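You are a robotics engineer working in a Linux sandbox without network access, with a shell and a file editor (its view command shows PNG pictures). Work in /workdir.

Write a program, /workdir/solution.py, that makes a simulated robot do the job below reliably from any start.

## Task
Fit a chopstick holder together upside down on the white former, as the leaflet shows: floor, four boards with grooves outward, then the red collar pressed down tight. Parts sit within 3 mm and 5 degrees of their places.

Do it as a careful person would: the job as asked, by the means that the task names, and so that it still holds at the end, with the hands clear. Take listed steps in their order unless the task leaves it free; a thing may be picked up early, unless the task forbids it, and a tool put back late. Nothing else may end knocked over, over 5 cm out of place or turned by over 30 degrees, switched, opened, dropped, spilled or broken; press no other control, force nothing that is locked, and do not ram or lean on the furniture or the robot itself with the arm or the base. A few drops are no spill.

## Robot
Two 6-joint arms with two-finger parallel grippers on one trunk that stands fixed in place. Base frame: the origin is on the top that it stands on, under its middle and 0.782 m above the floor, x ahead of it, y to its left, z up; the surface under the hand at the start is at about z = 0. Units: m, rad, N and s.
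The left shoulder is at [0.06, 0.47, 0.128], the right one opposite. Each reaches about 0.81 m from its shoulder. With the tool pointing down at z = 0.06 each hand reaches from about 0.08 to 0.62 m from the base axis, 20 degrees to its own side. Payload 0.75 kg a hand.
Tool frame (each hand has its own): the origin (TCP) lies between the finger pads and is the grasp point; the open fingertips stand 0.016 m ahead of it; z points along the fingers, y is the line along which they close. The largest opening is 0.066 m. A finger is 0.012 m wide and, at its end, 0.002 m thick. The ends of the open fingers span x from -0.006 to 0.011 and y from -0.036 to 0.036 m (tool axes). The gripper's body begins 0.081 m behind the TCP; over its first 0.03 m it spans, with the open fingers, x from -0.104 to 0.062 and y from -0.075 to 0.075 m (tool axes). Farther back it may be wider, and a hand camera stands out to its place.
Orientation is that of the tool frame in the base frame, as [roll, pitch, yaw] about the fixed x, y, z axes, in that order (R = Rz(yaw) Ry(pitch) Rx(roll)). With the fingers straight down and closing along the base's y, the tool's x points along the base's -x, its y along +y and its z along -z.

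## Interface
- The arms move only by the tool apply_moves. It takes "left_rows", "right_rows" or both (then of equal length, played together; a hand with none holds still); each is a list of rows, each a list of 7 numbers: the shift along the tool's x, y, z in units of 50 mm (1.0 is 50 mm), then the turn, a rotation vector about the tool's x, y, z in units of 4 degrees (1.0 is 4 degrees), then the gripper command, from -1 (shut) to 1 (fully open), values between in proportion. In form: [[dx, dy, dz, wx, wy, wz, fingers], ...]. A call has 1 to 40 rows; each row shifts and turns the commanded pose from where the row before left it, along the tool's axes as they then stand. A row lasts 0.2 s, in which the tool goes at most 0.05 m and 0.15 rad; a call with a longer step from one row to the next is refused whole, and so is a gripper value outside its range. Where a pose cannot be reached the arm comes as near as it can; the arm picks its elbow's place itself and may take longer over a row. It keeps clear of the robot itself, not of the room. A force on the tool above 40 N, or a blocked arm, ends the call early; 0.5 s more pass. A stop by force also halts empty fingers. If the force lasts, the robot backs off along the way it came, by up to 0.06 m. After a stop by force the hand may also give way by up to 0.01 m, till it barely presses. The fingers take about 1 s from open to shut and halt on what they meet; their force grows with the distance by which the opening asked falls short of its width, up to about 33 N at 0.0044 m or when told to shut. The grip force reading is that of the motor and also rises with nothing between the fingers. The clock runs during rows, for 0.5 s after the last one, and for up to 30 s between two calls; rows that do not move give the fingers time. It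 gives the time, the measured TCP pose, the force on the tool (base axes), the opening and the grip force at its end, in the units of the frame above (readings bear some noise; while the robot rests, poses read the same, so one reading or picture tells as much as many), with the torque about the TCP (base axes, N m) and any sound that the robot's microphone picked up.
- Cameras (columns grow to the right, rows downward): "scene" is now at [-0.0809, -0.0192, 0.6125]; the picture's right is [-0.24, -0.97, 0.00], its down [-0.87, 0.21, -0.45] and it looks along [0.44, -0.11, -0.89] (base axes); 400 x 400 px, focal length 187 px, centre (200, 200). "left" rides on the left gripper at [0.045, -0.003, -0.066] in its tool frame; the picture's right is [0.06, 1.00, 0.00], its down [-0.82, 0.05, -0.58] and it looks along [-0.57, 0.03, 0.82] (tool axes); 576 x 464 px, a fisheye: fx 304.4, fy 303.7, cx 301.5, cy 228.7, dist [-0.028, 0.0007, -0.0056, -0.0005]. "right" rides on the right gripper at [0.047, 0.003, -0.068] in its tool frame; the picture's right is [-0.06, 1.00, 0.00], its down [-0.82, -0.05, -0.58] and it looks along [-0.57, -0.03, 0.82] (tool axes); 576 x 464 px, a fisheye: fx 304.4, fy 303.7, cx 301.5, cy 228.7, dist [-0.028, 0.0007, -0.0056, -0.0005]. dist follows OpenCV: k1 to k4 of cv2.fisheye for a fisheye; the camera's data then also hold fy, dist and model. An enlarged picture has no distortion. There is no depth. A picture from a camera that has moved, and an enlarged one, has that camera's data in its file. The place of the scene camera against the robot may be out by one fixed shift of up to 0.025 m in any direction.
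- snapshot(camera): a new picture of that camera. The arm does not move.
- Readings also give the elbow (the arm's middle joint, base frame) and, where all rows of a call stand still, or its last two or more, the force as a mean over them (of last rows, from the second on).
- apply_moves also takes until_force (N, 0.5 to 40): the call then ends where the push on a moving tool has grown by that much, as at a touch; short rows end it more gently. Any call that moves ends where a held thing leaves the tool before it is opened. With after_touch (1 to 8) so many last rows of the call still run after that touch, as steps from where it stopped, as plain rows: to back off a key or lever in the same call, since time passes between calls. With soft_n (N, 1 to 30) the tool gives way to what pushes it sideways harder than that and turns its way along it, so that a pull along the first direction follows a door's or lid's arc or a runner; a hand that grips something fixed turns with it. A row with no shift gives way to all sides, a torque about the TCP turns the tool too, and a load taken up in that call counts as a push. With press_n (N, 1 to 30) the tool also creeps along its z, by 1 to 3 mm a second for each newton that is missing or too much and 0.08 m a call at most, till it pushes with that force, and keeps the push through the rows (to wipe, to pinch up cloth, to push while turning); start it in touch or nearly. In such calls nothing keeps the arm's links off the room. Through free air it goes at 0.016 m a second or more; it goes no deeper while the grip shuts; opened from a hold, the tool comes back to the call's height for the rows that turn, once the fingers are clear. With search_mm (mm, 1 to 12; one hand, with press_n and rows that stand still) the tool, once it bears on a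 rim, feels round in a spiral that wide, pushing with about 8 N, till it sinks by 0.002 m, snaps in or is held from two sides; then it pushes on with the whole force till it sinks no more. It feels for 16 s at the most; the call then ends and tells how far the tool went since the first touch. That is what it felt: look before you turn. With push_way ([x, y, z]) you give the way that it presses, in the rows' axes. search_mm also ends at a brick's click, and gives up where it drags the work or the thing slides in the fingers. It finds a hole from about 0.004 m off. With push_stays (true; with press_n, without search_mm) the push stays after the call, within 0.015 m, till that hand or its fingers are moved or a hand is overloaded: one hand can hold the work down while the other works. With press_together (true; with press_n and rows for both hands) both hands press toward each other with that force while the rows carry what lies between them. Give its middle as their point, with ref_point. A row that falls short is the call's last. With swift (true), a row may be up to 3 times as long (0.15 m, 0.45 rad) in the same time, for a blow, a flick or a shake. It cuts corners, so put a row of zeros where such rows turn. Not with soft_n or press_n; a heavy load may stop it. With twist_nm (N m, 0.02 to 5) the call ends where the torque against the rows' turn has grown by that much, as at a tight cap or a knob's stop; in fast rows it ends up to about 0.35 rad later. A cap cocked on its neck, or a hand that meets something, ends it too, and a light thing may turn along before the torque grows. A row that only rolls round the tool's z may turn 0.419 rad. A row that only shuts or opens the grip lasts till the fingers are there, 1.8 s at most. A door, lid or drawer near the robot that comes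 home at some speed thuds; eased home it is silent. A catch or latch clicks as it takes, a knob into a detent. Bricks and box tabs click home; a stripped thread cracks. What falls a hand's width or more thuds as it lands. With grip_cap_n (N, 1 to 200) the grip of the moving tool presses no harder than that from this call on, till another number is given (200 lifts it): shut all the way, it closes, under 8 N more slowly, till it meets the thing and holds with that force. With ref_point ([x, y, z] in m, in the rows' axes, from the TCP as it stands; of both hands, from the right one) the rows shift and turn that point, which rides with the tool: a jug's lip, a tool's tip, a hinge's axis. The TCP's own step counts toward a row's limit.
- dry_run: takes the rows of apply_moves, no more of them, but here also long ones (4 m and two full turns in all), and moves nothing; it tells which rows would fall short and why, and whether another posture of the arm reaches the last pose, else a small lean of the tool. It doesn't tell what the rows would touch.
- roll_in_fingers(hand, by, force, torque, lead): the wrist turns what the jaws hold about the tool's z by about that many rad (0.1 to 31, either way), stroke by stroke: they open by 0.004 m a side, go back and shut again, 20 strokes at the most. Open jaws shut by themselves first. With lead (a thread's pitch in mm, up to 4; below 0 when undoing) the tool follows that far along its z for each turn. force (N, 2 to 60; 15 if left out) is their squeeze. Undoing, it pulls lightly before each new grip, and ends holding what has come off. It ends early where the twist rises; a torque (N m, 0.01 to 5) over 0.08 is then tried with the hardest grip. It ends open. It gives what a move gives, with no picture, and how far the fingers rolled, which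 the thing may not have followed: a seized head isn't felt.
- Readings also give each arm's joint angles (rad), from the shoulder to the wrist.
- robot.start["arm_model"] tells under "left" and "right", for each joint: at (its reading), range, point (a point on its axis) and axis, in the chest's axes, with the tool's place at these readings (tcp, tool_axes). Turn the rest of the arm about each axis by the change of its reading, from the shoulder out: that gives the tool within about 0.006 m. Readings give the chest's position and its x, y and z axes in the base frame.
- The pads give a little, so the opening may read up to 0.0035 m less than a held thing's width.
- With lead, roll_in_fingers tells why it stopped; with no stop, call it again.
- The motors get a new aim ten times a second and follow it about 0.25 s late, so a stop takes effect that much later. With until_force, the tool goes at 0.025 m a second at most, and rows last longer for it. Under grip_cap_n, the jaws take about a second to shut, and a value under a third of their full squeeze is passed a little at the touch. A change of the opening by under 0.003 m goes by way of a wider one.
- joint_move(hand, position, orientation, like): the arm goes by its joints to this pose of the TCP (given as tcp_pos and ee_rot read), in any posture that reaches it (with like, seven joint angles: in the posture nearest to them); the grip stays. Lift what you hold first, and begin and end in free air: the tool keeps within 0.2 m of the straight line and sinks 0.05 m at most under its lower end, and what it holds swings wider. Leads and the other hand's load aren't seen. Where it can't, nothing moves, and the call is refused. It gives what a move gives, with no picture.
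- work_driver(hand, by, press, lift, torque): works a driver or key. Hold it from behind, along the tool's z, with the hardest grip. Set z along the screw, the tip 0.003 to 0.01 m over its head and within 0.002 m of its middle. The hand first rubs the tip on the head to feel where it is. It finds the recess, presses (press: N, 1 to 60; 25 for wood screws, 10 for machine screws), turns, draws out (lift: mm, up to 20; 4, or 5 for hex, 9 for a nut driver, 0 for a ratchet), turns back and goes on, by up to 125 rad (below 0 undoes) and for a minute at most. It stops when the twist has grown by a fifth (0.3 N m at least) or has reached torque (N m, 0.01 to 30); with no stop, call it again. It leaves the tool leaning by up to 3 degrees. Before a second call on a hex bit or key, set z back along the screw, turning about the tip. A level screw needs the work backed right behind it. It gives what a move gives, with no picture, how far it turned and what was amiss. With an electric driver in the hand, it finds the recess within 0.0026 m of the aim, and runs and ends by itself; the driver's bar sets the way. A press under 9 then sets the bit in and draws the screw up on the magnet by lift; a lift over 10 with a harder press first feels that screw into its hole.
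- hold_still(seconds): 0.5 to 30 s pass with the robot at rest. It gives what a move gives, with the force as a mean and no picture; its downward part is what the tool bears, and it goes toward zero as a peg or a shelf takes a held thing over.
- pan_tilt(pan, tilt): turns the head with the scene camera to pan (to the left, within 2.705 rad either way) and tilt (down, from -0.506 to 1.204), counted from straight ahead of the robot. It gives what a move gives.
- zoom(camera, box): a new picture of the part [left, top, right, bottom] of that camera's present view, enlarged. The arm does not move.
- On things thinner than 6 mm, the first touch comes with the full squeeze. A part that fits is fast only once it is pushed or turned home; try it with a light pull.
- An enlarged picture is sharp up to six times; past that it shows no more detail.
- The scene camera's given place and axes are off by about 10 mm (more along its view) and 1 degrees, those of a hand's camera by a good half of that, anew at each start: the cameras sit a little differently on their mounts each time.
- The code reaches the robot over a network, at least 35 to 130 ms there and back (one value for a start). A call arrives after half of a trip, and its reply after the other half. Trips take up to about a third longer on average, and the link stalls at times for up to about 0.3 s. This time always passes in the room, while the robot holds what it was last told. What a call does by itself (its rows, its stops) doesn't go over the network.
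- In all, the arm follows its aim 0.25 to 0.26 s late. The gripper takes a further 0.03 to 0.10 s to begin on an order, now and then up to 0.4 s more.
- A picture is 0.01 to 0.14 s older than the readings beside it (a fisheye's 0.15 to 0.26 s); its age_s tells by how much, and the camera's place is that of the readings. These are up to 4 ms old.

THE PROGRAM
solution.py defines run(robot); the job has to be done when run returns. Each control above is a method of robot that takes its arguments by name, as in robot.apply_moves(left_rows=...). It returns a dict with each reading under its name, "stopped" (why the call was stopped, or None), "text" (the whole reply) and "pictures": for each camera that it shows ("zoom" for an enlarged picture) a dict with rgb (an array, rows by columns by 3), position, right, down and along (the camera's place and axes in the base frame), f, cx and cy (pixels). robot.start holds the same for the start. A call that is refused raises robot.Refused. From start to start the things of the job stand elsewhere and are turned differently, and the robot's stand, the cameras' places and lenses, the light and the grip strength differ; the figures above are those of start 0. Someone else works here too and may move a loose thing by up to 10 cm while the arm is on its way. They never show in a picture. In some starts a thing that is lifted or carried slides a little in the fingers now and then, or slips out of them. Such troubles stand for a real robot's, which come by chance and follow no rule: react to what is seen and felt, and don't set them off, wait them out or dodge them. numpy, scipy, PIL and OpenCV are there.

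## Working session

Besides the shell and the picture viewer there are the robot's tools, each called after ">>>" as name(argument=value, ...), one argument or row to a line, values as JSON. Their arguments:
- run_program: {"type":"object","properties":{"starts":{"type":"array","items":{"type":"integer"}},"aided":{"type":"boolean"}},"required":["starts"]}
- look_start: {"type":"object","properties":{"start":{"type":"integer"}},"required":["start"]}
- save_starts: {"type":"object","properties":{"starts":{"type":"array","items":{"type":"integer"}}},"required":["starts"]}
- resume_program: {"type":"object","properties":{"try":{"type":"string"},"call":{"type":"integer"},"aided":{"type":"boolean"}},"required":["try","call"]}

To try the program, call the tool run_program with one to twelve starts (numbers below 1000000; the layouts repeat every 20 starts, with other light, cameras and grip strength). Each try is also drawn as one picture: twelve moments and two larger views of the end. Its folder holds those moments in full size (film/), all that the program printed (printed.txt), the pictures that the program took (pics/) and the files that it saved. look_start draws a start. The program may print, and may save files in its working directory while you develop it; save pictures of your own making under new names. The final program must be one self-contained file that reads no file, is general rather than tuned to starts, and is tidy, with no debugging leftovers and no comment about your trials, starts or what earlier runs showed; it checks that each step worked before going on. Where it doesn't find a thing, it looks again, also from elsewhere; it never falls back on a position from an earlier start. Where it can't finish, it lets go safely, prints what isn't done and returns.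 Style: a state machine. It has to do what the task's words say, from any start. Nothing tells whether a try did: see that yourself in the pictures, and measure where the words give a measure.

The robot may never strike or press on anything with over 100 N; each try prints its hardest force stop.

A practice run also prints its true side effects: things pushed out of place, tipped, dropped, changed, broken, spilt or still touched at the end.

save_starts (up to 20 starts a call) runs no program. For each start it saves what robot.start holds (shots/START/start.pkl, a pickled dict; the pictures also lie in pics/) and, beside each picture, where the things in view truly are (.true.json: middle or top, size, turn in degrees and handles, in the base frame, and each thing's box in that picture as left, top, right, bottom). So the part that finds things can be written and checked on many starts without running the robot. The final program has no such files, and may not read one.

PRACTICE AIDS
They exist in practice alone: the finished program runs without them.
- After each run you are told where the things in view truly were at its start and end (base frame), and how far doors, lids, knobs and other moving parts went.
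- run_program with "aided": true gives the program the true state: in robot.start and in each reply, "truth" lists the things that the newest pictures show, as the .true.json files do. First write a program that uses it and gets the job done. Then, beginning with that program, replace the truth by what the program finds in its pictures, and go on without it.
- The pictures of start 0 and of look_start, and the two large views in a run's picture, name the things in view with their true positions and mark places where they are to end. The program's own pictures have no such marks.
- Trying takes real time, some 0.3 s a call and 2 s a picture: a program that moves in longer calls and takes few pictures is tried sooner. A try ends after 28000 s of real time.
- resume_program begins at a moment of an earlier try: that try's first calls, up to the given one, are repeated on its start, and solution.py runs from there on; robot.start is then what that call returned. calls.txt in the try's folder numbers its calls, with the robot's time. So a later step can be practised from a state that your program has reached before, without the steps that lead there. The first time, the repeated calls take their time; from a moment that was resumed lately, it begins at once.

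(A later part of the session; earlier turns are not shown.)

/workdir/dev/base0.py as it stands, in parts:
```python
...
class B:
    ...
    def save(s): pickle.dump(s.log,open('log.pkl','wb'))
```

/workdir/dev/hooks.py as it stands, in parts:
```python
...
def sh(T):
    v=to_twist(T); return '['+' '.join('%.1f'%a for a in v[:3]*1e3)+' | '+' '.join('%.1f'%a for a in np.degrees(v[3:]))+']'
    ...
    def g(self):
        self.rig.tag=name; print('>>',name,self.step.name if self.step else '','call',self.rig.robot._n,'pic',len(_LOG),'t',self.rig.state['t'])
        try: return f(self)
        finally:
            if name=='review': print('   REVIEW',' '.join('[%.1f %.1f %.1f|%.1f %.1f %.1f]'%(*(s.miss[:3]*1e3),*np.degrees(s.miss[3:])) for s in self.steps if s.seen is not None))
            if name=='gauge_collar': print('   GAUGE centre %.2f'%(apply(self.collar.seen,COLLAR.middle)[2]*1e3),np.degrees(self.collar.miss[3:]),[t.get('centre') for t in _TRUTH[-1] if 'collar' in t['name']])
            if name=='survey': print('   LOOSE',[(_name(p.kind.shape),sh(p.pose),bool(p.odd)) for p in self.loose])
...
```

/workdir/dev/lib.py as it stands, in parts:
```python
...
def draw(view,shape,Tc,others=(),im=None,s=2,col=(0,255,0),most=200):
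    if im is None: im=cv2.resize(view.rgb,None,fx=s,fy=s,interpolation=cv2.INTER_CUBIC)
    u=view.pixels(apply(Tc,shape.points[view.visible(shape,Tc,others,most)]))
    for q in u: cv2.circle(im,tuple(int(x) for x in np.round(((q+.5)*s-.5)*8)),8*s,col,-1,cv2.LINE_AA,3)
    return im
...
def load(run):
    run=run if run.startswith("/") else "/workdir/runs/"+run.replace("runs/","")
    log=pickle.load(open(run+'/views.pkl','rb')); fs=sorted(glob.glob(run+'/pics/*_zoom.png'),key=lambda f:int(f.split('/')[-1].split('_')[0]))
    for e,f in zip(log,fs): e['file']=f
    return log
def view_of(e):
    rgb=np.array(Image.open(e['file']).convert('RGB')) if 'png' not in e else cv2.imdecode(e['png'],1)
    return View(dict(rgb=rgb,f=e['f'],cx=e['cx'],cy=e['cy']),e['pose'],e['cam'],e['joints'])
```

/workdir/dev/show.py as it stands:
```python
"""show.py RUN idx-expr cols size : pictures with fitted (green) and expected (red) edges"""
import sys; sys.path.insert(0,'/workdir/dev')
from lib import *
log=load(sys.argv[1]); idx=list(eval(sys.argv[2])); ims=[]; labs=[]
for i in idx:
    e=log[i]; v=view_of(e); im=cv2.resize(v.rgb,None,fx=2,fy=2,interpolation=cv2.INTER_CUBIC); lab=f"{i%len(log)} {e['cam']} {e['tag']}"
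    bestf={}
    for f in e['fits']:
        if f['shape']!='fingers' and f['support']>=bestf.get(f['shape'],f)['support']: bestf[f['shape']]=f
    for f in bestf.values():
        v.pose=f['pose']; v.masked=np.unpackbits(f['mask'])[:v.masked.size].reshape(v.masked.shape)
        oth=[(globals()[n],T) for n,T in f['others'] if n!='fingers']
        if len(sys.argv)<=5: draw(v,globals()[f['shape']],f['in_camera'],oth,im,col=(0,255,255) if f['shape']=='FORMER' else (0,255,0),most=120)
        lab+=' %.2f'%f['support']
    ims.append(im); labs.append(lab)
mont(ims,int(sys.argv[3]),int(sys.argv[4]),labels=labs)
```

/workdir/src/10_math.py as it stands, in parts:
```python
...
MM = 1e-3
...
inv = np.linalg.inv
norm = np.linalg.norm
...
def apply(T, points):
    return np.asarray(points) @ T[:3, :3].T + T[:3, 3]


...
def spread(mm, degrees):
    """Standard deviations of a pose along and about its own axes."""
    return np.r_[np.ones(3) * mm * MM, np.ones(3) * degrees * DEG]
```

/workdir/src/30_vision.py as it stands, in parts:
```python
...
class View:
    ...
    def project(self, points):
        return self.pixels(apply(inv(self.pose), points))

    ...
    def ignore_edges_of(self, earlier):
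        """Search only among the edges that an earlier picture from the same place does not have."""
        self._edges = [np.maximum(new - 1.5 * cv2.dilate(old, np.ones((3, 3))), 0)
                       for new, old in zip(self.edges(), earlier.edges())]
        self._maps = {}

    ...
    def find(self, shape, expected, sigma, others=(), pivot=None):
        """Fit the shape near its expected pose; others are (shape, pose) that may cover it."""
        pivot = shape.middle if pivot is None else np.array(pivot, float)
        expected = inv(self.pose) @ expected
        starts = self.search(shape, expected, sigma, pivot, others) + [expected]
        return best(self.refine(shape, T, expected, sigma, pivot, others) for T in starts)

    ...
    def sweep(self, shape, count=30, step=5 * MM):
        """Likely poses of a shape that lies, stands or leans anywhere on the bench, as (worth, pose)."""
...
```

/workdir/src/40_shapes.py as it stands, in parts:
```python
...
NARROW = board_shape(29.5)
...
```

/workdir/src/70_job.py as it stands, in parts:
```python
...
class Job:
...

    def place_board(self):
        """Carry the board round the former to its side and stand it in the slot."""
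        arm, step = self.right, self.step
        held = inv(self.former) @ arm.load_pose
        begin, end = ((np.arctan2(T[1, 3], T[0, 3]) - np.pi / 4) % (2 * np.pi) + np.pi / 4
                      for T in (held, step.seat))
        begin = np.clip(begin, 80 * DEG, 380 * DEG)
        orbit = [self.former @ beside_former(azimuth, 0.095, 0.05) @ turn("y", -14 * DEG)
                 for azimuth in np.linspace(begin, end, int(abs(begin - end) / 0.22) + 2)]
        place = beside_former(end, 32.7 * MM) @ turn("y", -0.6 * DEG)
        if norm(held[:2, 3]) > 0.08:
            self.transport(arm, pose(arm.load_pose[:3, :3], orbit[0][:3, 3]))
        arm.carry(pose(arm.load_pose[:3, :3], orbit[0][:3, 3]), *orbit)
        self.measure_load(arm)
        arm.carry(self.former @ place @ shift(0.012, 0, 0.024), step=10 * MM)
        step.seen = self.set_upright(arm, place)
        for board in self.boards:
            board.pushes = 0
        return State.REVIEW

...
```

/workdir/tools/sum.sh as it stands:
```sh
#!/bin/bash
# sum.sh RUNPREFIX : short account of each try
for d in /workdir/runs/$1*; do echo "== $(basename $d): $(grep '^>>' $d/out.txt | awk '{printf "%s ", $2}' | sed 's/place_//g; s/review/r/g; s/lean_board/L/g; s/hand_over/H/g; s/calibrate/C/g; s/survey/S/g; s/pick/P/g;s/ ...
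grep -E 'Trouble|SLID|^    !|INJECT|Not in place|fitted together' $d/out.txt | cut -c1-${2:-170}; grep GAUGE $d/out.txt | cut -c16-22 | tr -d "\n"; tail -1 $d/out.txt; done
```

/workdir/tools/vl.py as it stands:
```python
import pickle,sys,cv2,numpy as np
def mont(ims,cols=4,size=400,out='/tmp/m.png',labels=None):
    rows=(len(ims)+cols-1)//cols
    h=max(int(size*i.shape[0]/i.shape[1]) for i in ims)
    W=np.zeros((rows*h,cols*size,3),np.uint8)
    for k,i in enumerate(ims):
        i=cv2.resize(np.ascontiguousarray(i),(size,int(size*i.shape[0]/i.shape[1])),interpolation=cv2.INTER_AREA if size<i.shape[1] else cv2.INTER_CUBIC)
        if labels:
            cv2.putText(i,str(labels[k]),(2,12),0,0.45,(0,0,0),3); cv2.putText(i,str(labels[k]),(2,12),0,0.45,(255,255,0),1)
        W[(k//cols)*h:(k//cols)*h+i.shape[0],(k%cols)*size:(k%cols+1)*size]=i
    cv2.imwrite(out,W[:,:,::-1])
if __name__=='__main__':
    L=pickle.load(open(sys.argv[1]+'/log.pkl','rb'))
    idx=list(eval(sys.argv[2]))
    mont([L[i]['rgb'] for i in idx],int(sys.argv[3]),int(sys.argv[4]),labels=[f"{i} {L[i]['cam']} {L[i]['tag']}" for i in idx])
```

```bash
cd /workdir; bash tools/sum.sh 021 150; grep -h LOOSE runs/021_start20[01]/out.txt | cut -c1-90
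```

```text
== 021_start200: C S P floor REC r S P push_free REC r S P push_free REC r S P push_free REC r S P push_free REC r S P push_free REC r S P push_free REC r S P push_free REC r S P push_free finish 
   SLID FLOOR pic 27 [-2.52  0.81  0.6 ] [-0.54  0.06  0.34] tips now [-0.97 -0.03 -3.15]
INJECT floor place_floor right [302.2 -52.5 152.6 | -0.3 -0.1 -87.1] call 73 pic 28
    ! call 74 right None ['heard: thud']
Trouble in PLACE_FLOOR: injected drop
Trouble in PUSH_FREE: the floor could not be gripped and was pushed aside
Trouble in PUSH_FREE: the floor could not be gripped and was pushed aside
Trouble in PUSH_FREE: the floor could not be gripped and was pushed aside
Trouble in PUSH_FREE: the floor could not be gripped and was pushed aside
Trouble in PUSH_FREE: no hand can get at the floor
Trouble in PUSH_FREE: no hand can get at the floor
Trouble in PUSH_FREE: the floor could not be gripped and was pushed aside
Trouble in PUSH_FREE: no hand can get at the floor
Not in place: floor, right narrow board, left narrow board, near wide board, far wide board, collar.
cpu 190 s, 166 pictures
== 021_start201: C S P floor REC r S P push_free REC r S P push_free REC r S P push_free REC r S P push_free REC r S P push_free REC r S P push_free REC r S P push_free REC r S P push_free REC r S P push_free REC r S P push_free REC r S P push_free REC r S P push_free REC r S P push_free REC r S P push_free REC r S P push_free REC r S P push_free finish 
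INJECT floor place_floor right [316.4 -112.3 156.3 | -0.5 -0.4 -89.2] call 75 pic 29
Trouble in PLACE_FLOOR: injected drop
Trouble in PUSH_FREE: the floor could not be gripped and was pushed aside
Trouble in PUSH_FREE: the floor could not be gripped and was pushed aside
Trouble in PUSH_FREE: the floor could not be gripped and was pushed aside
Trouble in PUSH_FREE: the floor could not be gripped and was pushed aside
Trouble in PUSH_FREE: the floor could not be gripped and was pushed aside
Trouble in PUSH_FREE: the floor could not be gripped and was pushed aside
Trouble in PUSH_FREE: the floor could not be gripped and was pushed aside
Trouble in PUSH_FREE: the floor could not be gripped and was pushed aside
Trouble in PUSH_FREE: the floor could not be gripped and was pushed aside
Trouble in PUSH_FREE: the floor could not be gripped and was pushed aside
Trouble in PUSH_FREE: the floor could not be gripped and was pushed aside
Trouble in PUSH_FREE: the floor could not be gripped and was pushed aside
Trouble in PUSH_FREE: the floor could not be gripped and was pushed aside
Trouble in PUSH_FREE: the floor could not be gripped and was pushed aside
Trouble in PUSH_FREE: the floor could not be gripped and was pushed aside
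Trouble in PUSH_FREE: no hand can get at the floor
Not in place: floor, right narrow board, left narrow board, near wide board, far wide board, collar.
cpu 492 s, 331 pictures
== 021_start214: C S P REC r S P floor r S P REC r S P board r L r S P REC r S P REC r S P push_free REC r S P push_free REC r S P push_free REC r S P REC r S P push_free REC r S P push_free REC r S P push_free finish 
INJECT floor pick right [279.7 50.5 60.3 | -1.2 -0.4 -90.4] call 71 pic 26
Trouble in PICK: injected drop
INJECT right narrow board pick right [387.9 -260.8 43.8 | -0.1 0.3 -179.7] call 159 pic 64
Trouble in PICK: injected drop
INJECT left narrow board pick left [252.4 147.3 35.6 | 1.4 -0.7 179.5] call 254 pic 102
Trouble in PICK: injected drop
Trouble in PICK: the part is not where it was
Trouble in PUSH_FREE: the left narrow board could not be gripped and was pushed aside
Trouble in PUSH_FREE: no hand can get at the left narrow board
Trouble in PUSH_FREE: no hand can get at the left narrow board
Trouble in PICK: the part is not where it was
Trouble in PUSH_FREE: the left narrow board could not be gripped and was pushed aside
Trouble in PUSH_FREE: the left narrow board could not be gripped and was pushed aside
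Trouble in PUSH_FREE: the left narrow board could not be gripped and was pushed aside
Not in place: left narrow board, near wide board, far wide board, collar.
cpu 401 s, 220 pictures
== 021_start217: C S P floor REC r S P push_free REC r S P push_free REC r S P push_free REC r S P push_free REC r S P push_free REC r S P push_free REC r S P push_free finish 
INJECT floor place_floor right [318.6 -107.4 152.9 | -0.4 -0.6 -89.0] call 78 pic 31
Trouble in PLACE_FLOOR: injected drop
Trouble in PUSH_FREE: the floor could not be gripped and was pushed aside
Trouble in PUSH_FREE: the floor could not be gripped and was pushed aside
Trouble in PUSH_FREE: the floor could not be gripped and was pushed aside
Trouble in PUSH_FREE: the floor could not be gripped and was pushed aside
Trouble in PUSH_FREE: no hand can get at the floor
Trouble in PUSH_FREE: no hand can get at the floor
Trouble in PUSH_FREE: no hand can get at the floor
Not in place: floor, right narrow board, left narrow board, near wide board, far wide board, collar.
cpu 197 s, 178 pictures
   LOOSE [('FLOOR', '[281.0 14.4 26.1 | -0.3 -0.1 3.7]', False), ('NARROW', '[251.2 108.5 
   LOOSE [('NARROW', '[251.2 108.5 8.4 | 0.1 0.1 -176.3]', False), ('NARROW', '[373.1 -327
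   LOOSE [('NARROW', '[248.4 115.1 8.3 | 0.1 0.1 -177.8]', False), ('NARROW', '[373.1 -327
   LOOSE [('NARROW', '[248.3 115.0 8.4 | 0.1 0.1 -177.8]', False), ('NARROW', '[373.2 -327
   LOOSE [('NARROW', '[248.5 115.1 8.1 | 0.1 0.1 -177.8]', False), ('NARROW', '[373.2 -327
   LOOSE [('NARROW', '[248.4 115.1 8.2 | 0.1 0.1 -177.8]', False), ('NARROW', '[373.1 -327
   LOOSE [('NARROW', '[248.3 115.0 8.4 | 0.1 0.1 -177.8]', False), ('NARROW', '[373.1 -327
   LOOSE [('NARROW', '[248.5 115.1 8.1 | 0.1 0.2 -177.8]', False), ('NARROW', '[373.1 -327
   LOOSE [('NARROW', '[248.3 115.0 8.4 | 0.1 0.1 -177.8]', False), ('NARROW', '[373.1 -327
   LOOSE [('FLOOR', '[283.1 1.4 26.5 | -0.4 -0.5 1.3]', False), ('NARROW', '[257.2 96.6 8.
   LOOSE [('NARROW', '[257.2 96.7 8.3 | 0.5 0.0 -178.5]', False), ('NARROW', '[363.1 -315.
   LOOSE [('NARROW', '[257.2 96.7 8.3 | 0.5 0.0 -178.5]', False), ('NARROW', '[363.1 -315.
   LOOSE [('NARROW', '[257.2 96.8 8.3 | 0.5 0.1 -178.5]', False), ('NARROW', '[363.1 -315.
   LOOSE [('NARROW', '[257.2 96.8 8.3 | 0.5 0.1 -178.5]', False), ('NARROW', '[363.1 -315.
   LOOSE [('NARROW', '[257.2 96.8 8.3 | 0.5 0.1 -178.5]', False), ('NARROW', '[363.2 -315.
   LOOSE [('NARROW', '[257.2 96.8 8.3 | 0.5 0.1 -178.5]', False), ('NARROW', '[363.1 -315.
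   LOOSE [('NARROW', '[257.2 96.8 8.3 | 0.5 0.1 -178.5]', False), ('NARROW', '[363.1 -315.
   LOOSE [('NARROW', '[257.2 96.7 8.3 | 0.5 0.1 -178.5]', False), ('NARROW', '[363.1 -315.
   LOOSE [('NARROW', '[257.2 96.7 8.3 | 0.5 0.0 -178.5]', False), ('NARROW', '[363.1 -315.
   LOOSE [('NARROW', '[257.2 96.8 8.3 | 0.5 0.1 -178.5]', False), ('NARROW', '[363.1 -315.
   LOOSE [('NARROW', '[257.2 96.8 8.3 | 0.5 0.1 -178.5]', False), ('NARROW', '[363.1 -315.
   LOOSE [('NARROW', '[257.2 96.8 8.3 | 0.5 0.1 -178.5]', False), ('NARROW', '[363.1 -315.
   LOOSE [('NARROW', '[257.2 96.8 8.3 | 0.5 0.1 -178.5]', False), ('NARROW', '[363.2 -315.
   LOOSE [('NARROW', '[257.2 96.8 8.3 | 0.5 0.1 -178.5]', False), ('NARROW', '[363.2 -315.
   LOOSE [('NARROW', '[257.2 96.8 8.3 | 0.5 0.1 -178.5]', False), ('NARROW', '[363.1 -315.
   LOOSE [('NARROW', '[257.2 96.8 8.3 | 0.5 0.1 -178.5]', False), ('NARROW', '[363.1 -315.
```

```bash
cd /workdir; for s in 200 201 217; do grep -E "^>> (pick|push_free)" runs/021_start$s/out.txt | head -8 | tr '\n' ';'; echo; grep LOOSE runs/021_start$s/out.txt | sed -n 2,5p | grep -o "('FLOOR[^)]*)"; done; grep -E "^>> (pick|push_free)" runs/021_start214/out.txt | tail -15 | tr '\n' ';';  grep LOOSE runs/021_start214/out.txt | tail -9 | grep -o "('NARROW[^)]*)"
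```

```text
>> pick floor call 55 pic 24 t 85.2;>> pick floor call 106 pic 46 t 161.3;>> push_free floor call 106 pic 46 t 161.3;>> pick floor call 141 pic 64 t 223.4;>> push_free floor call 141 pic 64 t 223.4;>> pick floor call 181 pic 81 t 289.9;>> push_free floor call 181 pic 81 t 289.9;>> pick floor call 216 pic 96 t 360.7;
('FLOOR', '[305.7 -46.8 8.5 | 7.0 178.6 20.8]', True)
('FLOOR', '[282.1 -48.7 7.8 | -166.7 -3.6 -1.4]', True)
('FLOOR', '[542.6 -190.3 69.9 | -94.0 81.1 -44.1]', True)
('FLOOR', '[568.5 -198.3 59.3 | 8.9 114.7 -22.6]', True)
>> pick floor call 56 pic 25 t 89.3;>> pick floor call 110 pic 47 t 185.0;>> push_free floor call 110 pic 47 t 185.0;>> pick floor call 147 pic 64 t 260.6;>> push_free floor call 147 pic 64 t 260.6;>> pick floor call 192 pic 84 t 342.6;>> push_free floor call 192 pic 84 t 342.6;>> pick floor call 241 pic 102 t 430.9;
('FLOOR', '[315.1 -62.1 18.4 | 124.8 126.3 16.2]', True)
('FLOOR', '[289.4 -63.0 12.4 | 1.5 -179.1 -8.6]', True)
('FLOOR', '[314.6 -62.1 17.3 | 125.6 127.9 13.6]', True)
('FLOOR', '[314.2 -61.4 21.7 | 125.9 -124.3 14.0]', True)
>> pick floor call 58 pic 27 t 84.9;>> pick floor call 117 pic 53 t 178.2;>> push_free floor call 117 pic 53 t 178.2;>> pick floor call 157 pic 75 t 244.3;>> push_free floor call 157 pic 75 t 244.3;>> pick floor call 206 pic 98 t 324.7;>> push_free floor call 206 pic 98 t 324.7;>> pick floor call 251 pic 120 t 396.7;
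('FLOOR', '[320.1 -59.7 13.3 | -172.5 0.1 -6.4]', True)
('FLOOR', '[294.3 -59.2 14.7 | -175.4 -2.3 -18.5]', True)
('FLOOR', '[319.8 -56.3 14.6 | -116.1 -121.9 -20.4]', True)
('FLOOR', '[547.9 -179.7 62.8 | 80.2 63.4 40.1]', True)
>> pick left narrow board call 244 pic 99 t 334.0;>> pick left narrow board call 285 pic 117 t 421.3;>> pick left narrow board call 316 pic 133 t 490.7;>> push_free left narrow board call 316 pic 133 t 490.7;>> pick left narrow board call 351 pic 147 t 571.0;>> push_free left narrow board call 351 pic 147 t 571.0;>> pick left narrow board call 380 pic 162 t 649.3;>> push_free left narrow board call 380 pic 162 t 649.3;>> pick left narrow board call 407 pic 177 t 713.9;>> pick left narrow board call 437 pic 192 t 790.3;>> push_free left narrow board call 437 pic 192 t 790.3;>> pick left narrow board call 471 pic 206 t 884.5;>> push_free left narrow board call 471 pic 206 t 884.5;>> pick left narrow board call 505 pic 220 t 988.1;>> push_free left narrow board call 505 pic 220 t 988.1;('NARROW', '[255.2 149.1 8.6 | 0.2 -0.0 179.3]', False)
('NARROW', '[182.8 211.5 38.1 | -60.3 46.2 76.2]', True)
('NARROW', '[395.1 230.5 62.2 | 81.0 30.8 -47.9]', True)
('NARROW', '[601.0 235.9 1.7 | 71.4 66.6 -64.3]', True)
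('NARROW', '[406.0 54.6 11.5 | -73.9 55.2 58.1]', True)
('NARROW', '[184.2 216.3 27.8 | -54.9 40.6 79.0]', True)
('NARROW', '[364.0 222.5 81.4 | 84.2 56.2 -22.2]', True)
('NARROW', '[226.2 96.0 34.5 | -84.5 64.7 51.8]', True)
('NARROW', '[389.3 231.5 68.5 | 84.8 33.3 -42.2]', True)
```

```bash
cd /workdir; python3 dev/show.py 021_start200 "[45,63,80]" 3 400; cp /tmp/m.png /tmp/a.png; python3 dev/show.py 021_start217 "[52,74,119]" 3 400; cp /tmp/m.png /tmp/b.png; python3 dev/show.py 021_start214 "[116,117,132,146,161,205]" 3 400; python3 -c "
from PIL import Image
ims=[Image.open(f) for f in ('/tmp/a.png','/tmp/b.png','/tmp/m.png')]
W=max(i.width for i in ims); o=Image.new('RGB',(W,sum(i.height for i in ims))); y=0
for i in ims: o.paste(i,(0,y)); y+=i.height
o.save('/tmp/m.png')"
```

```text
(no output)
```

View /tmp/m.png

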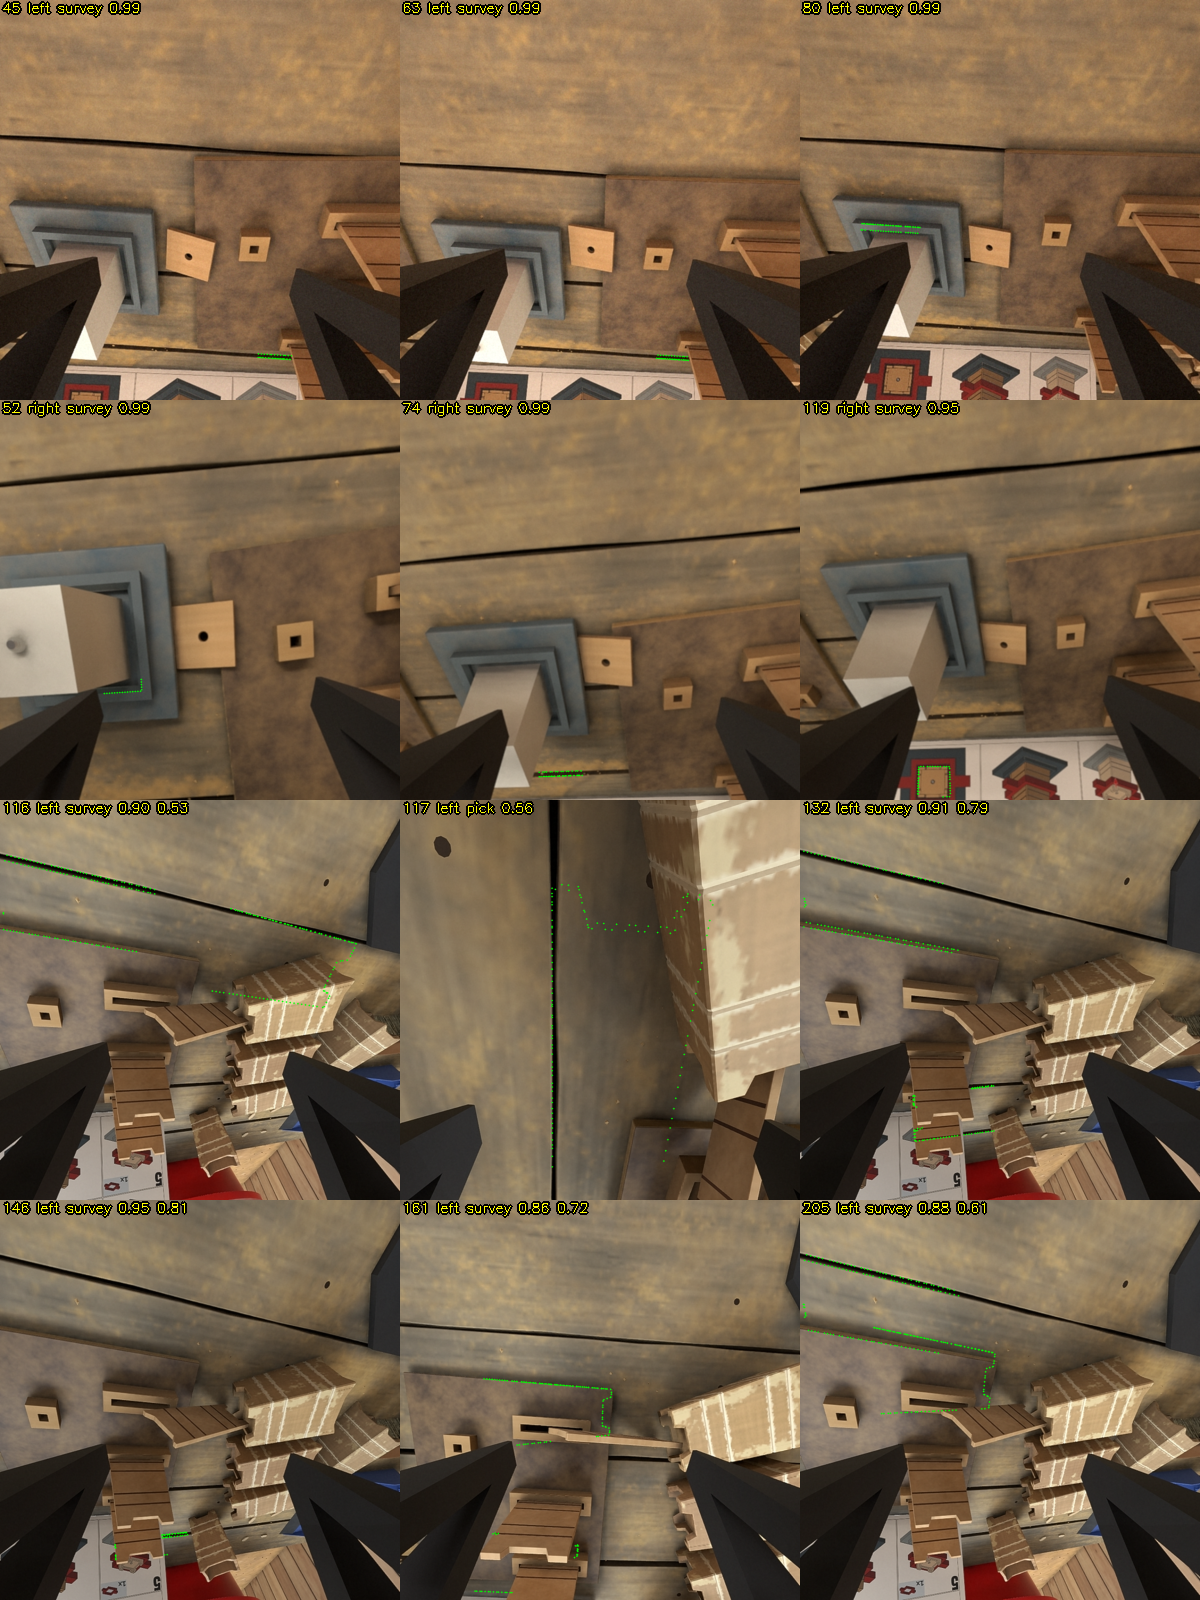

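```bash
cd /workdir; cat dev/odd.py; python3 - <<'E'
import sys; sys.path.insert(0,'/workdir/dev')
from lib import *
for r in sorted(glob.glob('/workdir/runs/02[01]_*')):
    log=load(r); out=[]
    for i,e in enumerate(log):
        if e['tag']=='survey' and e['cam']!='scene': out.append((i,e['cam'][0],e['fits'][0]['shape'][0] if e['fits'] else '-'))
    print(r[-12:],' '.join('%d%s%s'%o for o in out)[:600])
e=load('021_start214')[116]; print([t for t in e['truth'] if 'narrow' in t['name']])
E
```

```text
import sys; sys.path.insert(0,'/workdir/dev')
from lib import *
for run in ('020_start200','020_start201','020_start212','020_start214'):
    log=load(run); sv=[i for i,e in enumerate(log) if e['tag']=='survey' and log[i-1]['tag']!='survey']
    for shape,name in ((NARROW,'narrow'),(FLOOR,'floor')):
        G=[]; t0=time.time()
        for k in range(3):
            e=log[sv[-4]+k]; v=view_of(e); v.ignore_edges_of(view_of(log[sv[0]+k])); G+=v.sweep(shape)
        tr=[t for k in range(3) for t in log[sv[-4]+k]['truth'] if name in t['name']]; S=[]
        for w,T in sorted(G,key=lambda g:-g[0]):
            p=apply(T,shape.middle)
            if len(S)<4 and all(norm(p-q)>.06 for q,_ in S): S.append((p,w))
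        print(run,name,'%.0fs'%(time.time()-t0),[(int(w),int(1e3*min(norm(p-t['centre']) for t in tr))) for p,w in S])
020_start200 
020_start201 137rN 138rN 139rN 140rN 215rN 216rN 217rN 218rN
020_start212 
020_start214 129rN 130rN 131rN 132rN 235rN 236rN 237rN 238rN
021_start200 45lF 63lF 80lF 95lF 112lF 130lF 148lF 165lF
021_start201 45rF 46rF 62rF 63rF 82rF 83rF 100rF 101rF 119rF 120rF 138rF 139rF 157rF 158rF 176rF 177rF 195rF 196rF 214rF 215rF 233rF 234rF 252rF 253rF 273rF 274rF 292rF 293rF 311rF 312rF 330rF
021_start214 116lN 132lN 146lN 160lN 161lN 176lN 191lN 205lN 219lN
021_start217 51rF 52rF 74rF 96rF 97rF 119rF 139rF 158rF 177rF
[{'name': 'narrow side board', 'centre': [0.256, 0.21, 0.045], 'size': [0.059, 0.006, 0.118], 'yaw': 89.0, 'tilt': 114, 'foot_top_z': [-0.005, 0.096]}, {'name': 'narrow side board', 'centre': [0.275, -0.13, 0.073], 'size': [0.059, 0.006, 0.118], 'yaw': 0.0, 'tilt': 3, 'foot_top_z': [0.014, 0.132]}]
```

```bash
cd /workdir; cat > dev/close.py <<'E'
"""close views of dropped parts: fits by support, with distance to the truth"""
import sys; sys.path.insert(0,'/workdir/dev')
from lib import *
CASES=[('021_start214',[116,160,161,176]),('021_start200',[45,63,80,95]),('021_start217',[51,52,96,97]),('021_start201',[45,46,62,63]),('020_start201',[137,138,139,140]),('020_start214',[129,130,131,132])]
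def truth_of(log,i,name):
    for k in range(i,max(0,i-12),-1):
        for t in log[k]['truth']:
            if name in t['name']: yield np.array(t['centre'])
if __name__=='__main__':
  for run,idx in CASES[:4]:
    log=load(run)
    for i in idx:
        e=log[i]; name=e['fits'][0]['shape']; shape=globals()[name]; tr=list(truth_of(log,i,name.lower()))
        fs=[f for f in e['fits'] if f['shape']==name]
        rows=[(f['support'],k,1e3*min(norm(apply(f['pose']@f['in_camera'],shape.middle)-t) for t in tr)) for k,f in enumerate(fs)]
        print(run,i,name,' '.join('%.2f#%d:%d'%r for r in sorted(rows,reverse=True)[:7]),'| near',' '.join('%.2f#%d:%d'%r for r in rows if r[2]<30))
E
python3 dev/close.py; python3 dev/show.py 021_start214 "[116,160]" 2 576 raw
```

```text
021_start214 116 NARROW 0.90#0:141 0.89#7:140 0.86#11:138 0.86#22:357 0.82#9:122 0.78#21:60 0.76#2:141 | near 
021_start214 160 NARROW 0.85#11:136 0.80#4:132 0.79#0:135 0.79#1:130 0.78#20:121 0.75#23:93 0.75#16:128 | near 
021_start214 161 NARROW 0.86#18:65 0.84#15:98 0.84#21:91 0.84#17:75 0.81#1:180 0.80#16:85 0.79#7:154 | near 0.71#12:23 0.72#19:22
021_start214 176 NARROW 0.94#3:140 0.78#0:134 0.78#1:132 0.77#16:137 0.77#29:98 0.76#20:128 0.75#14:289 | near 
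021_start200 45 FLOOR 0.99#13:214 0.99#9:213 0.98#17:101 0.98#14:100 0.92#24:50 0.92#25:49 0.92#28:52 | near 0.74#0:6 0.69#1:5 0.74#2:5 0.75#3:6 0.76#4:6 0.64#5:4
021_start200 63 FLOOR 0.99#15:236 0.93#27:56 0.93#24:225 0.90#17:204 0.89#6:234 0.89#20:233 0.86#12:61 | near 0.73#0:4 0.74#1:5 0.70#2:8 0.71#3:5 0.71#4:5 0.71#5:8
021_start200 80 FLOOR 0.99#16:104 0.94#14:109 0.89#5:280 0.89#4:280 0.84#2:291 0.84#3:291 0.83#0:288 | near 0.68#6:11 0.68#7:12 0.64#8:4 0.68#9:10 0.68#10:10 0.64#11:4
021_start200 95 FLOOR 0.98#24:107 0.95#22:108 0.87#1:304 0.86#3:302 0.86#0:302 0.85#2:302 0.84#5:292 | near 0.57#6:21 0.59#7:16 0.59#8:12 0.59#9:10 0.60#10:11 0.60#11:12 0.54#12:29 0.55#13:26 0.54#15:28
021_start217 51 FLOOR 0.99#24:108 0.92#15:106 0.78#9:52 0.77#8:52 0.76#10:41 0.72#1:11 0.72#4:11 | near 0.71#0:11 0.72#1:11 0.66#2:6 0.66#3:6 0.72#4:11 0.66#5:9
021_start217 52 FLOOR 0.99#21:72 0.96#5:6 0.96#3:6 0.94#0:6 0.94#2:6 0.90#19:67 0.90#12:75 | near 0.94#0:6 0.83#1:8 0.94#2:6 0.96#3:6 0.83#4:8 0.96#5:6
021_start217 96 FLOOR 0.99#28:125 0.98#24:116 0.98#26:117 0.84#10:53 0.84#11:54 0.83#6:53 0.83#12:126 | near 0.67#0:5 0.66#1:5 0.63#2:9 0.67#3:6 0.67#4:5 0.68#5:6 0.64#8:13 0.62#9:13
021_start217 97 FLOOR 0.87#14:78 0.87#15:78 0.83#4:7 0.83#2:6 0.83#5:6 0.83#0:6 0.80#1:7 | near 0.83#0:6 0.80#1:7 0.83#2:6 0.79#3:6 0.83#4:7 0.83#5:6
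021_start201 45 FLOOR 1.00#16:190 1.00#14:189 0.99#13:188 0.99#24:128 0.99#25:159 0.99#23:159 0.98#11:121 | near 0.68#0:1 0.68#1:1 0.68#2:0 0.65#3:5 0.68#4:0 0.63#5:3 0.68#12:9
021_start201 46 FLOOR 0.91#13:83 0.90#12:76 0.85#6:84 0.84#4:6 0.84#2:4 0.83#0:2 0.83#5:4 | near 0.83#0:2 0.79#1:7 0.84#2:4 0.78#3:7 0.84#4:6 0.83#5:4
021_start201 62 FLOOR 0.99#17:208 0.99#13:175 0.98#22:170 0.98#18:209 0.98#23:170 0.98#15:204 0.98#12:171 | near 0.67#0:4 0.66#1:4 0.67#2:4 0.69#3:16 0.70#4:16 0.67#5:3
021_start201 63 FLOOR 0.97#22:80 0.94#3:2 0.94#5:2 0.94#0:2 0.94#1:2 0.93#16:80 0.93#19:80 | near 0.94#0:2 0.94#1:2 0.80#2:5 0.94#3:2 0.93#4:3 0.94#5:2
```

View /tmp/m.png

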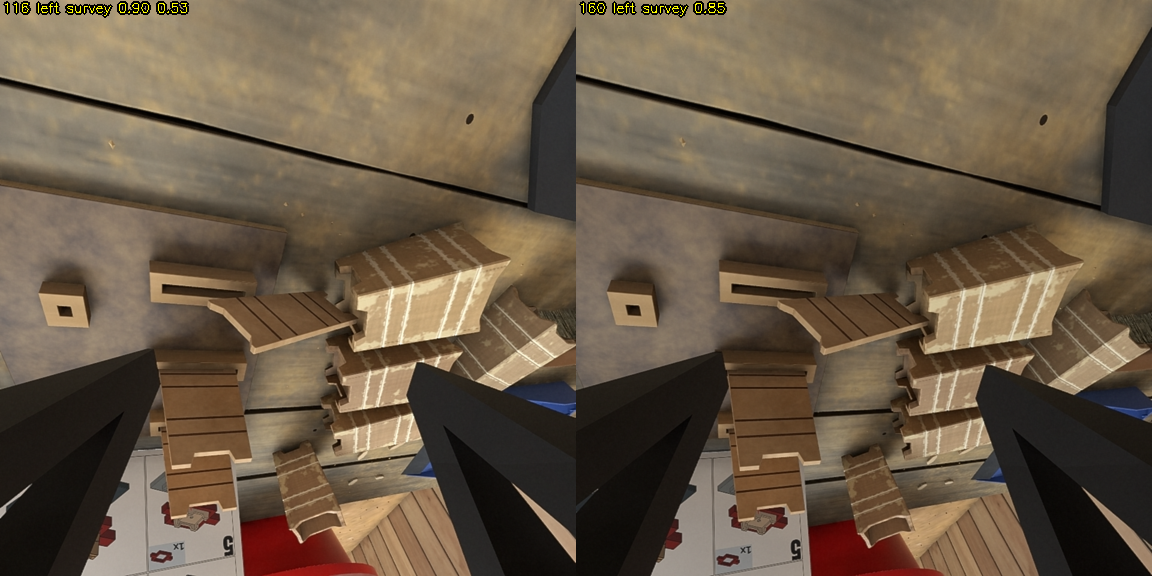

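```bash
cd /workdir; cat > dev/odd2.py <<'E'
"""scene sweep -> find, for every survey after a drop; cached in /tmp/odd2.pkl"""
import sys; sys.path.insert(0,'/workdir/dev')
from lib import *
def cases():
    for r in sorted(glob.glob('/workdir/runs/02[0-9]_*')):
        if not glob.glob(r+'/views.pkl'): continue
        log=load(r); sv=[i for i,e in enumerate(log) if e['tag']=='survey' and log[i-1]['tag']!='survey']
        if not sv: continue
        def things(i): return {(t['name'],tuple(t['centre'])):t for k in range(3) for t in log[i+k]['truth']}
        first=things(sv[0]); seen=[np.array(c) for n,c in first if 'parts' not in n]; F=log[sv[0]]['former'][:3,3]
        for i in sv[1:]:
            for (n,c),t in things(i).items():
                name=next((s for s in('narrow','wide','floor','collar') if s in n),None)
                if not name or min(norm(c-s) for s in seen)<.012 or (norm((c-F)[:2])<.045 and c[2]>.06): continue
                seen.append(np.array(c)); yield r[-12:],log,sv[0],i,name,t
if __name__=='__main__':
    for run,log,i0,i,name,t in cases(): print(run,i,name,t['centre'],t.get('tilt'))
E
python3 dev/odd2.py
```

```text
020_start200 30 floor [0.312, -0.045, 0.011] 16
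020_start200 62 narrow [0.187, 0.1, 0.017] 104
020_start201 32 floor [0.312, -0.062, 0.014] 175
020_start212 29 floor [0.255, -0.006, 0.014] 5
020_start212 46 narrow [0.394, -0.219, 0.015] 91
021_start200 32 floor [0.303, -0.051, 0.01] 16
021_start200 50 floor [0.28, -0.052, 0.008] 14
021_start201 33 floor [0.314, -0.06, 0.01] 163
021_start201 51 floor [0.288, -0.061, 0.009] 163
021_start201 298 floor [0.34, -0.061, 0.009] 164
021_start201 317 floor [0.363, -0.061, 0.009] 164
021_start214 106 narrow [0.256, 0.21, 0.045] 114
021_start217 35 floor [0.326, -0.061, 0.009] 165
021_start217 57 floor [0.3, -0.06, 0.009] 164
021_start217 102 floor [0.35, -0.06, 0.009] 166
```

```bash
cd /workdir; cat > /tmp/arc.py <<'E'
import sys; sys.path.insert(0,'/workdir/dev')
from odd2 import *
log=load('021_start214'); sv=[i for i,e in enumerate(log) if e['tag']=='survey' and log[i-1]['tag']!='survey']
c=np.array([.256,.21,.045]); R=[]
for k in range(3):
    v=view_of(log[106+k]); v.ignore_edges_of(view_of(log[sv[0]+k]))
    for n,(w,T) in enumerate(v.sweep(NARROW)):
        f=v.find(NARROW,T,spread(6,9)); R.append((f.support,k,n,w,f.shown,1e3*norm(apply(f.pose,NARROW.middle)-c),f))
R.sort(key=lambda r:-r[0])
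for r in R[:12]: print('%.2f view %d #%d w %.0f shown %.2f d %.0f'%r[:6])
print([('%.2f view %d #%d w %.0f shown %.2f d %.0f'%r[:6]) for r in R if r[5]<40])
f=[r[6] for r in R if r[5]<40][0]
v=view_of(log[116]); g=v.find(NARROW,f.pose,spread(7,7)); print(g.support,sh(g.pose),apply(g.pose,NARROW.middle))
v2=view_of(log[161]); h=v2.find(NARROW,g.pose,spread(4,4)); print(h.support,h.shown,sh(h.pose))
# rectify front face
ys,zs=np.meshgrid(np.arange(-40,40,.2),np.arange(40,-20,-.2))
P=np.c_[np.full(ys.size,2.75),ys.ravel(),zs.ravel()]*MM
u=v.project(apply(g.pose,P)).reshape(*ys.shape,2).astype(np.float32); im=cv2.remap(v.rgb,u,None,cv2.INTER_CUBIC)
for z in (0,5,10): im[int((40-z)*5),::4]=(0,255,0)
sq=np.zeros((400,400,3),np.uint8); sq[:300]=im
mont([draw(f.view,NARROW,f.in_camera),draw(v,NARROW,g.in_camera),sq],3,400)
E
python3 /tmp/arc.py
```

```text
0.88 view 0 #11 w 2060 shown 0.52 d 19
0.85 view 0 #1 w 2353 shown 0.44 d 13
0.84 view 0 #9 w 2073 shown 0.59 d 19
0.83 view 0 #7 w 2105 shown 0.38 d 24
0.82 view 0 #0 w 2399 shown 0.36 d 38
0.81 view 0 #12 w 2045 shown 0.66 d 46
0.79 view 2 #6 w 1653 shown 0.10 d 508
0.78 view 0 #10 w 2073 shown 0.55 d 63
0.78 view 1 #20 w 1433 shown 0.72 d 459
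0.78 view 0 #3 w 2206 shown 0.58 d 30
0.78 view 1 #10 w 1538 shown 0.07 d 545
0.77 view 1 #1 w 1942 shown 0.09 d 501
['0.88 view 0 #11 w 2060 shown 0.52 d 19', '0.85 view 0 #1 w 2353 shown 0.44 d 13', '0.84 view 0 #9 w 2073 shown 0.59 d 19', '0.83 view 0 #7 w 2105 shown 0.38 d 24', '0.82 view 0 #0 w 2399 shown 0.36 d 38', '0.78 view 0 #3 w 2206 shown 0.58 d 30', '0.76 view 0 #17 w 1925 shown 0.38 d 40', '0.75 view 0 #4 w 2201 shown 0.53 d 36', '0.73 view 0 #2 w 2301 shown 0.46 d 12', '0.72 view 0 #13 w 1997 shown 0.63 d 25', '0.72 view 0 #14 w 1981 shown 0.46 d 15', '0.72 view 0 #5 w 2134 shown 0.27 d 31', '0.64 view 0 #26 w 1802 shown 0.43 d 20', '0.58 view 0 #6 w 2115 shown 0.36 d 14', '0.56 view 0 #28 w 1782 shown 0.59 d 33']
0.9405257931265448  250.97  159.32   69.68    4.42  149.02   96.36 [0.25 0.21 0.05]
0.832817203096231 0.15348450254923215  252.67  159.02   68.82    4.16  149.35   96.83
```

View /tmp/m.png

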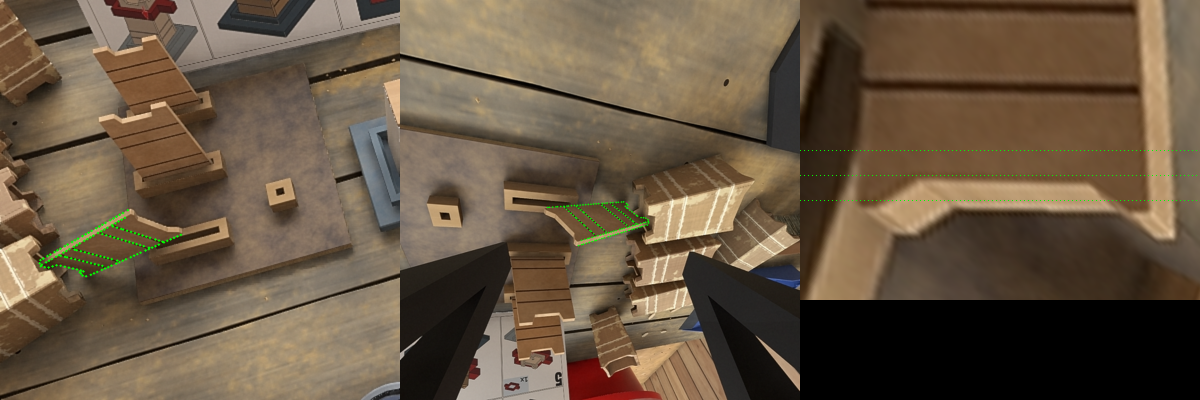

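```bash
cd /workdir; cat > /tmp/arc2.py <<'E'
import sys; sys.path.insert(0,'/workdir/dev')
from odd2 import *
ims=[]
def rect(v,T,x):
    ys,zs=np.meshgrid(np.arange(-40,40,.2),np.arange(60,-20,-.2))
    P=np.c_[np.full(ys.size,x),ys.ravel(),zs.ravel()]*MM
    u=v.project(apply(T,P)).reshape(*ys.shape,2).astype(np.float32); im=cv2.remap(v.rgb,u,None,cv2.INTER_CUBIC)
    for z in (0,5,10): im[int((60-z)*5),::4]=(0,255,0)
    return im
for run,i,c in (('020_start200',62,[0.187, 0.1, 0.017]),('020_start212',46,[0.394, -0.219, 0.015])):
    log=load(run); sv=[i for i,e in enumerate(log) if e['tag']=='survey' and log[i-1]['tag']!='survey']; R=[]
    for k in range(3):
        v=view_of(log[i+k]); v.ignore_edges_of(view_of(log[sv[0]+k]))
        for n,(w,T) in enumerate(v.sweep(NARROW)):
            if norm(apply(T,NARROW.middle)-c)<.05:
                f=v.find(NARROW,T,spread(6,9)); R.append((f.support,k,n,w,f.shown,1e3*norm(apply(f.pose,NARROW.middle)-c),f))
    R.sort(key=lambda r:-r[0]); print([('%.2f view %d #%d w %.0f shown %.2f d %.0f'%r[:6]) for r in R[:4]])
    f=R[0][6]; ims.append(rect(f.view,f.pose,2.75*np.sign(inv(f.in_camera)[0,3])))
log=load('019_start104')
for i,e in enumerate(log):
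    if e['tag']=='place_board' and log[i-1]['tag']!='place_board':
        f=max((f for f in e['fits'] if f['shape'] in('WIDE','NARROW')),key=lambda f:f['support']); v=view_of(e); v.pose=f['pose']; ims.append(rect(v,f['pose']@f['in_camera'],2.75))
mont(ims[:6],3,400)
E
python3 /tmp/arc2.py
```

```text
['0.97 view 0 #1 w 3602 shown 0.94 d 7', '0.97 view 0 #3 w 3338 shown 0.93 d 5', '0.94 view 0 #14 w 2638 shown 0.92 d 10', '0.83 view 0 #13 w 2662 shown 0.76 d 38']
['0.89 view 1 #21 w 1933 shown 0.46 d 18', '0.88 view 1 #26 w 1914 shown 0.46 d 4', '0.82 view 2 #17 w 1737 shown 0.39 d 43', '0.78 view 1 #6 w 2105 shown 0.81 d 19']
```

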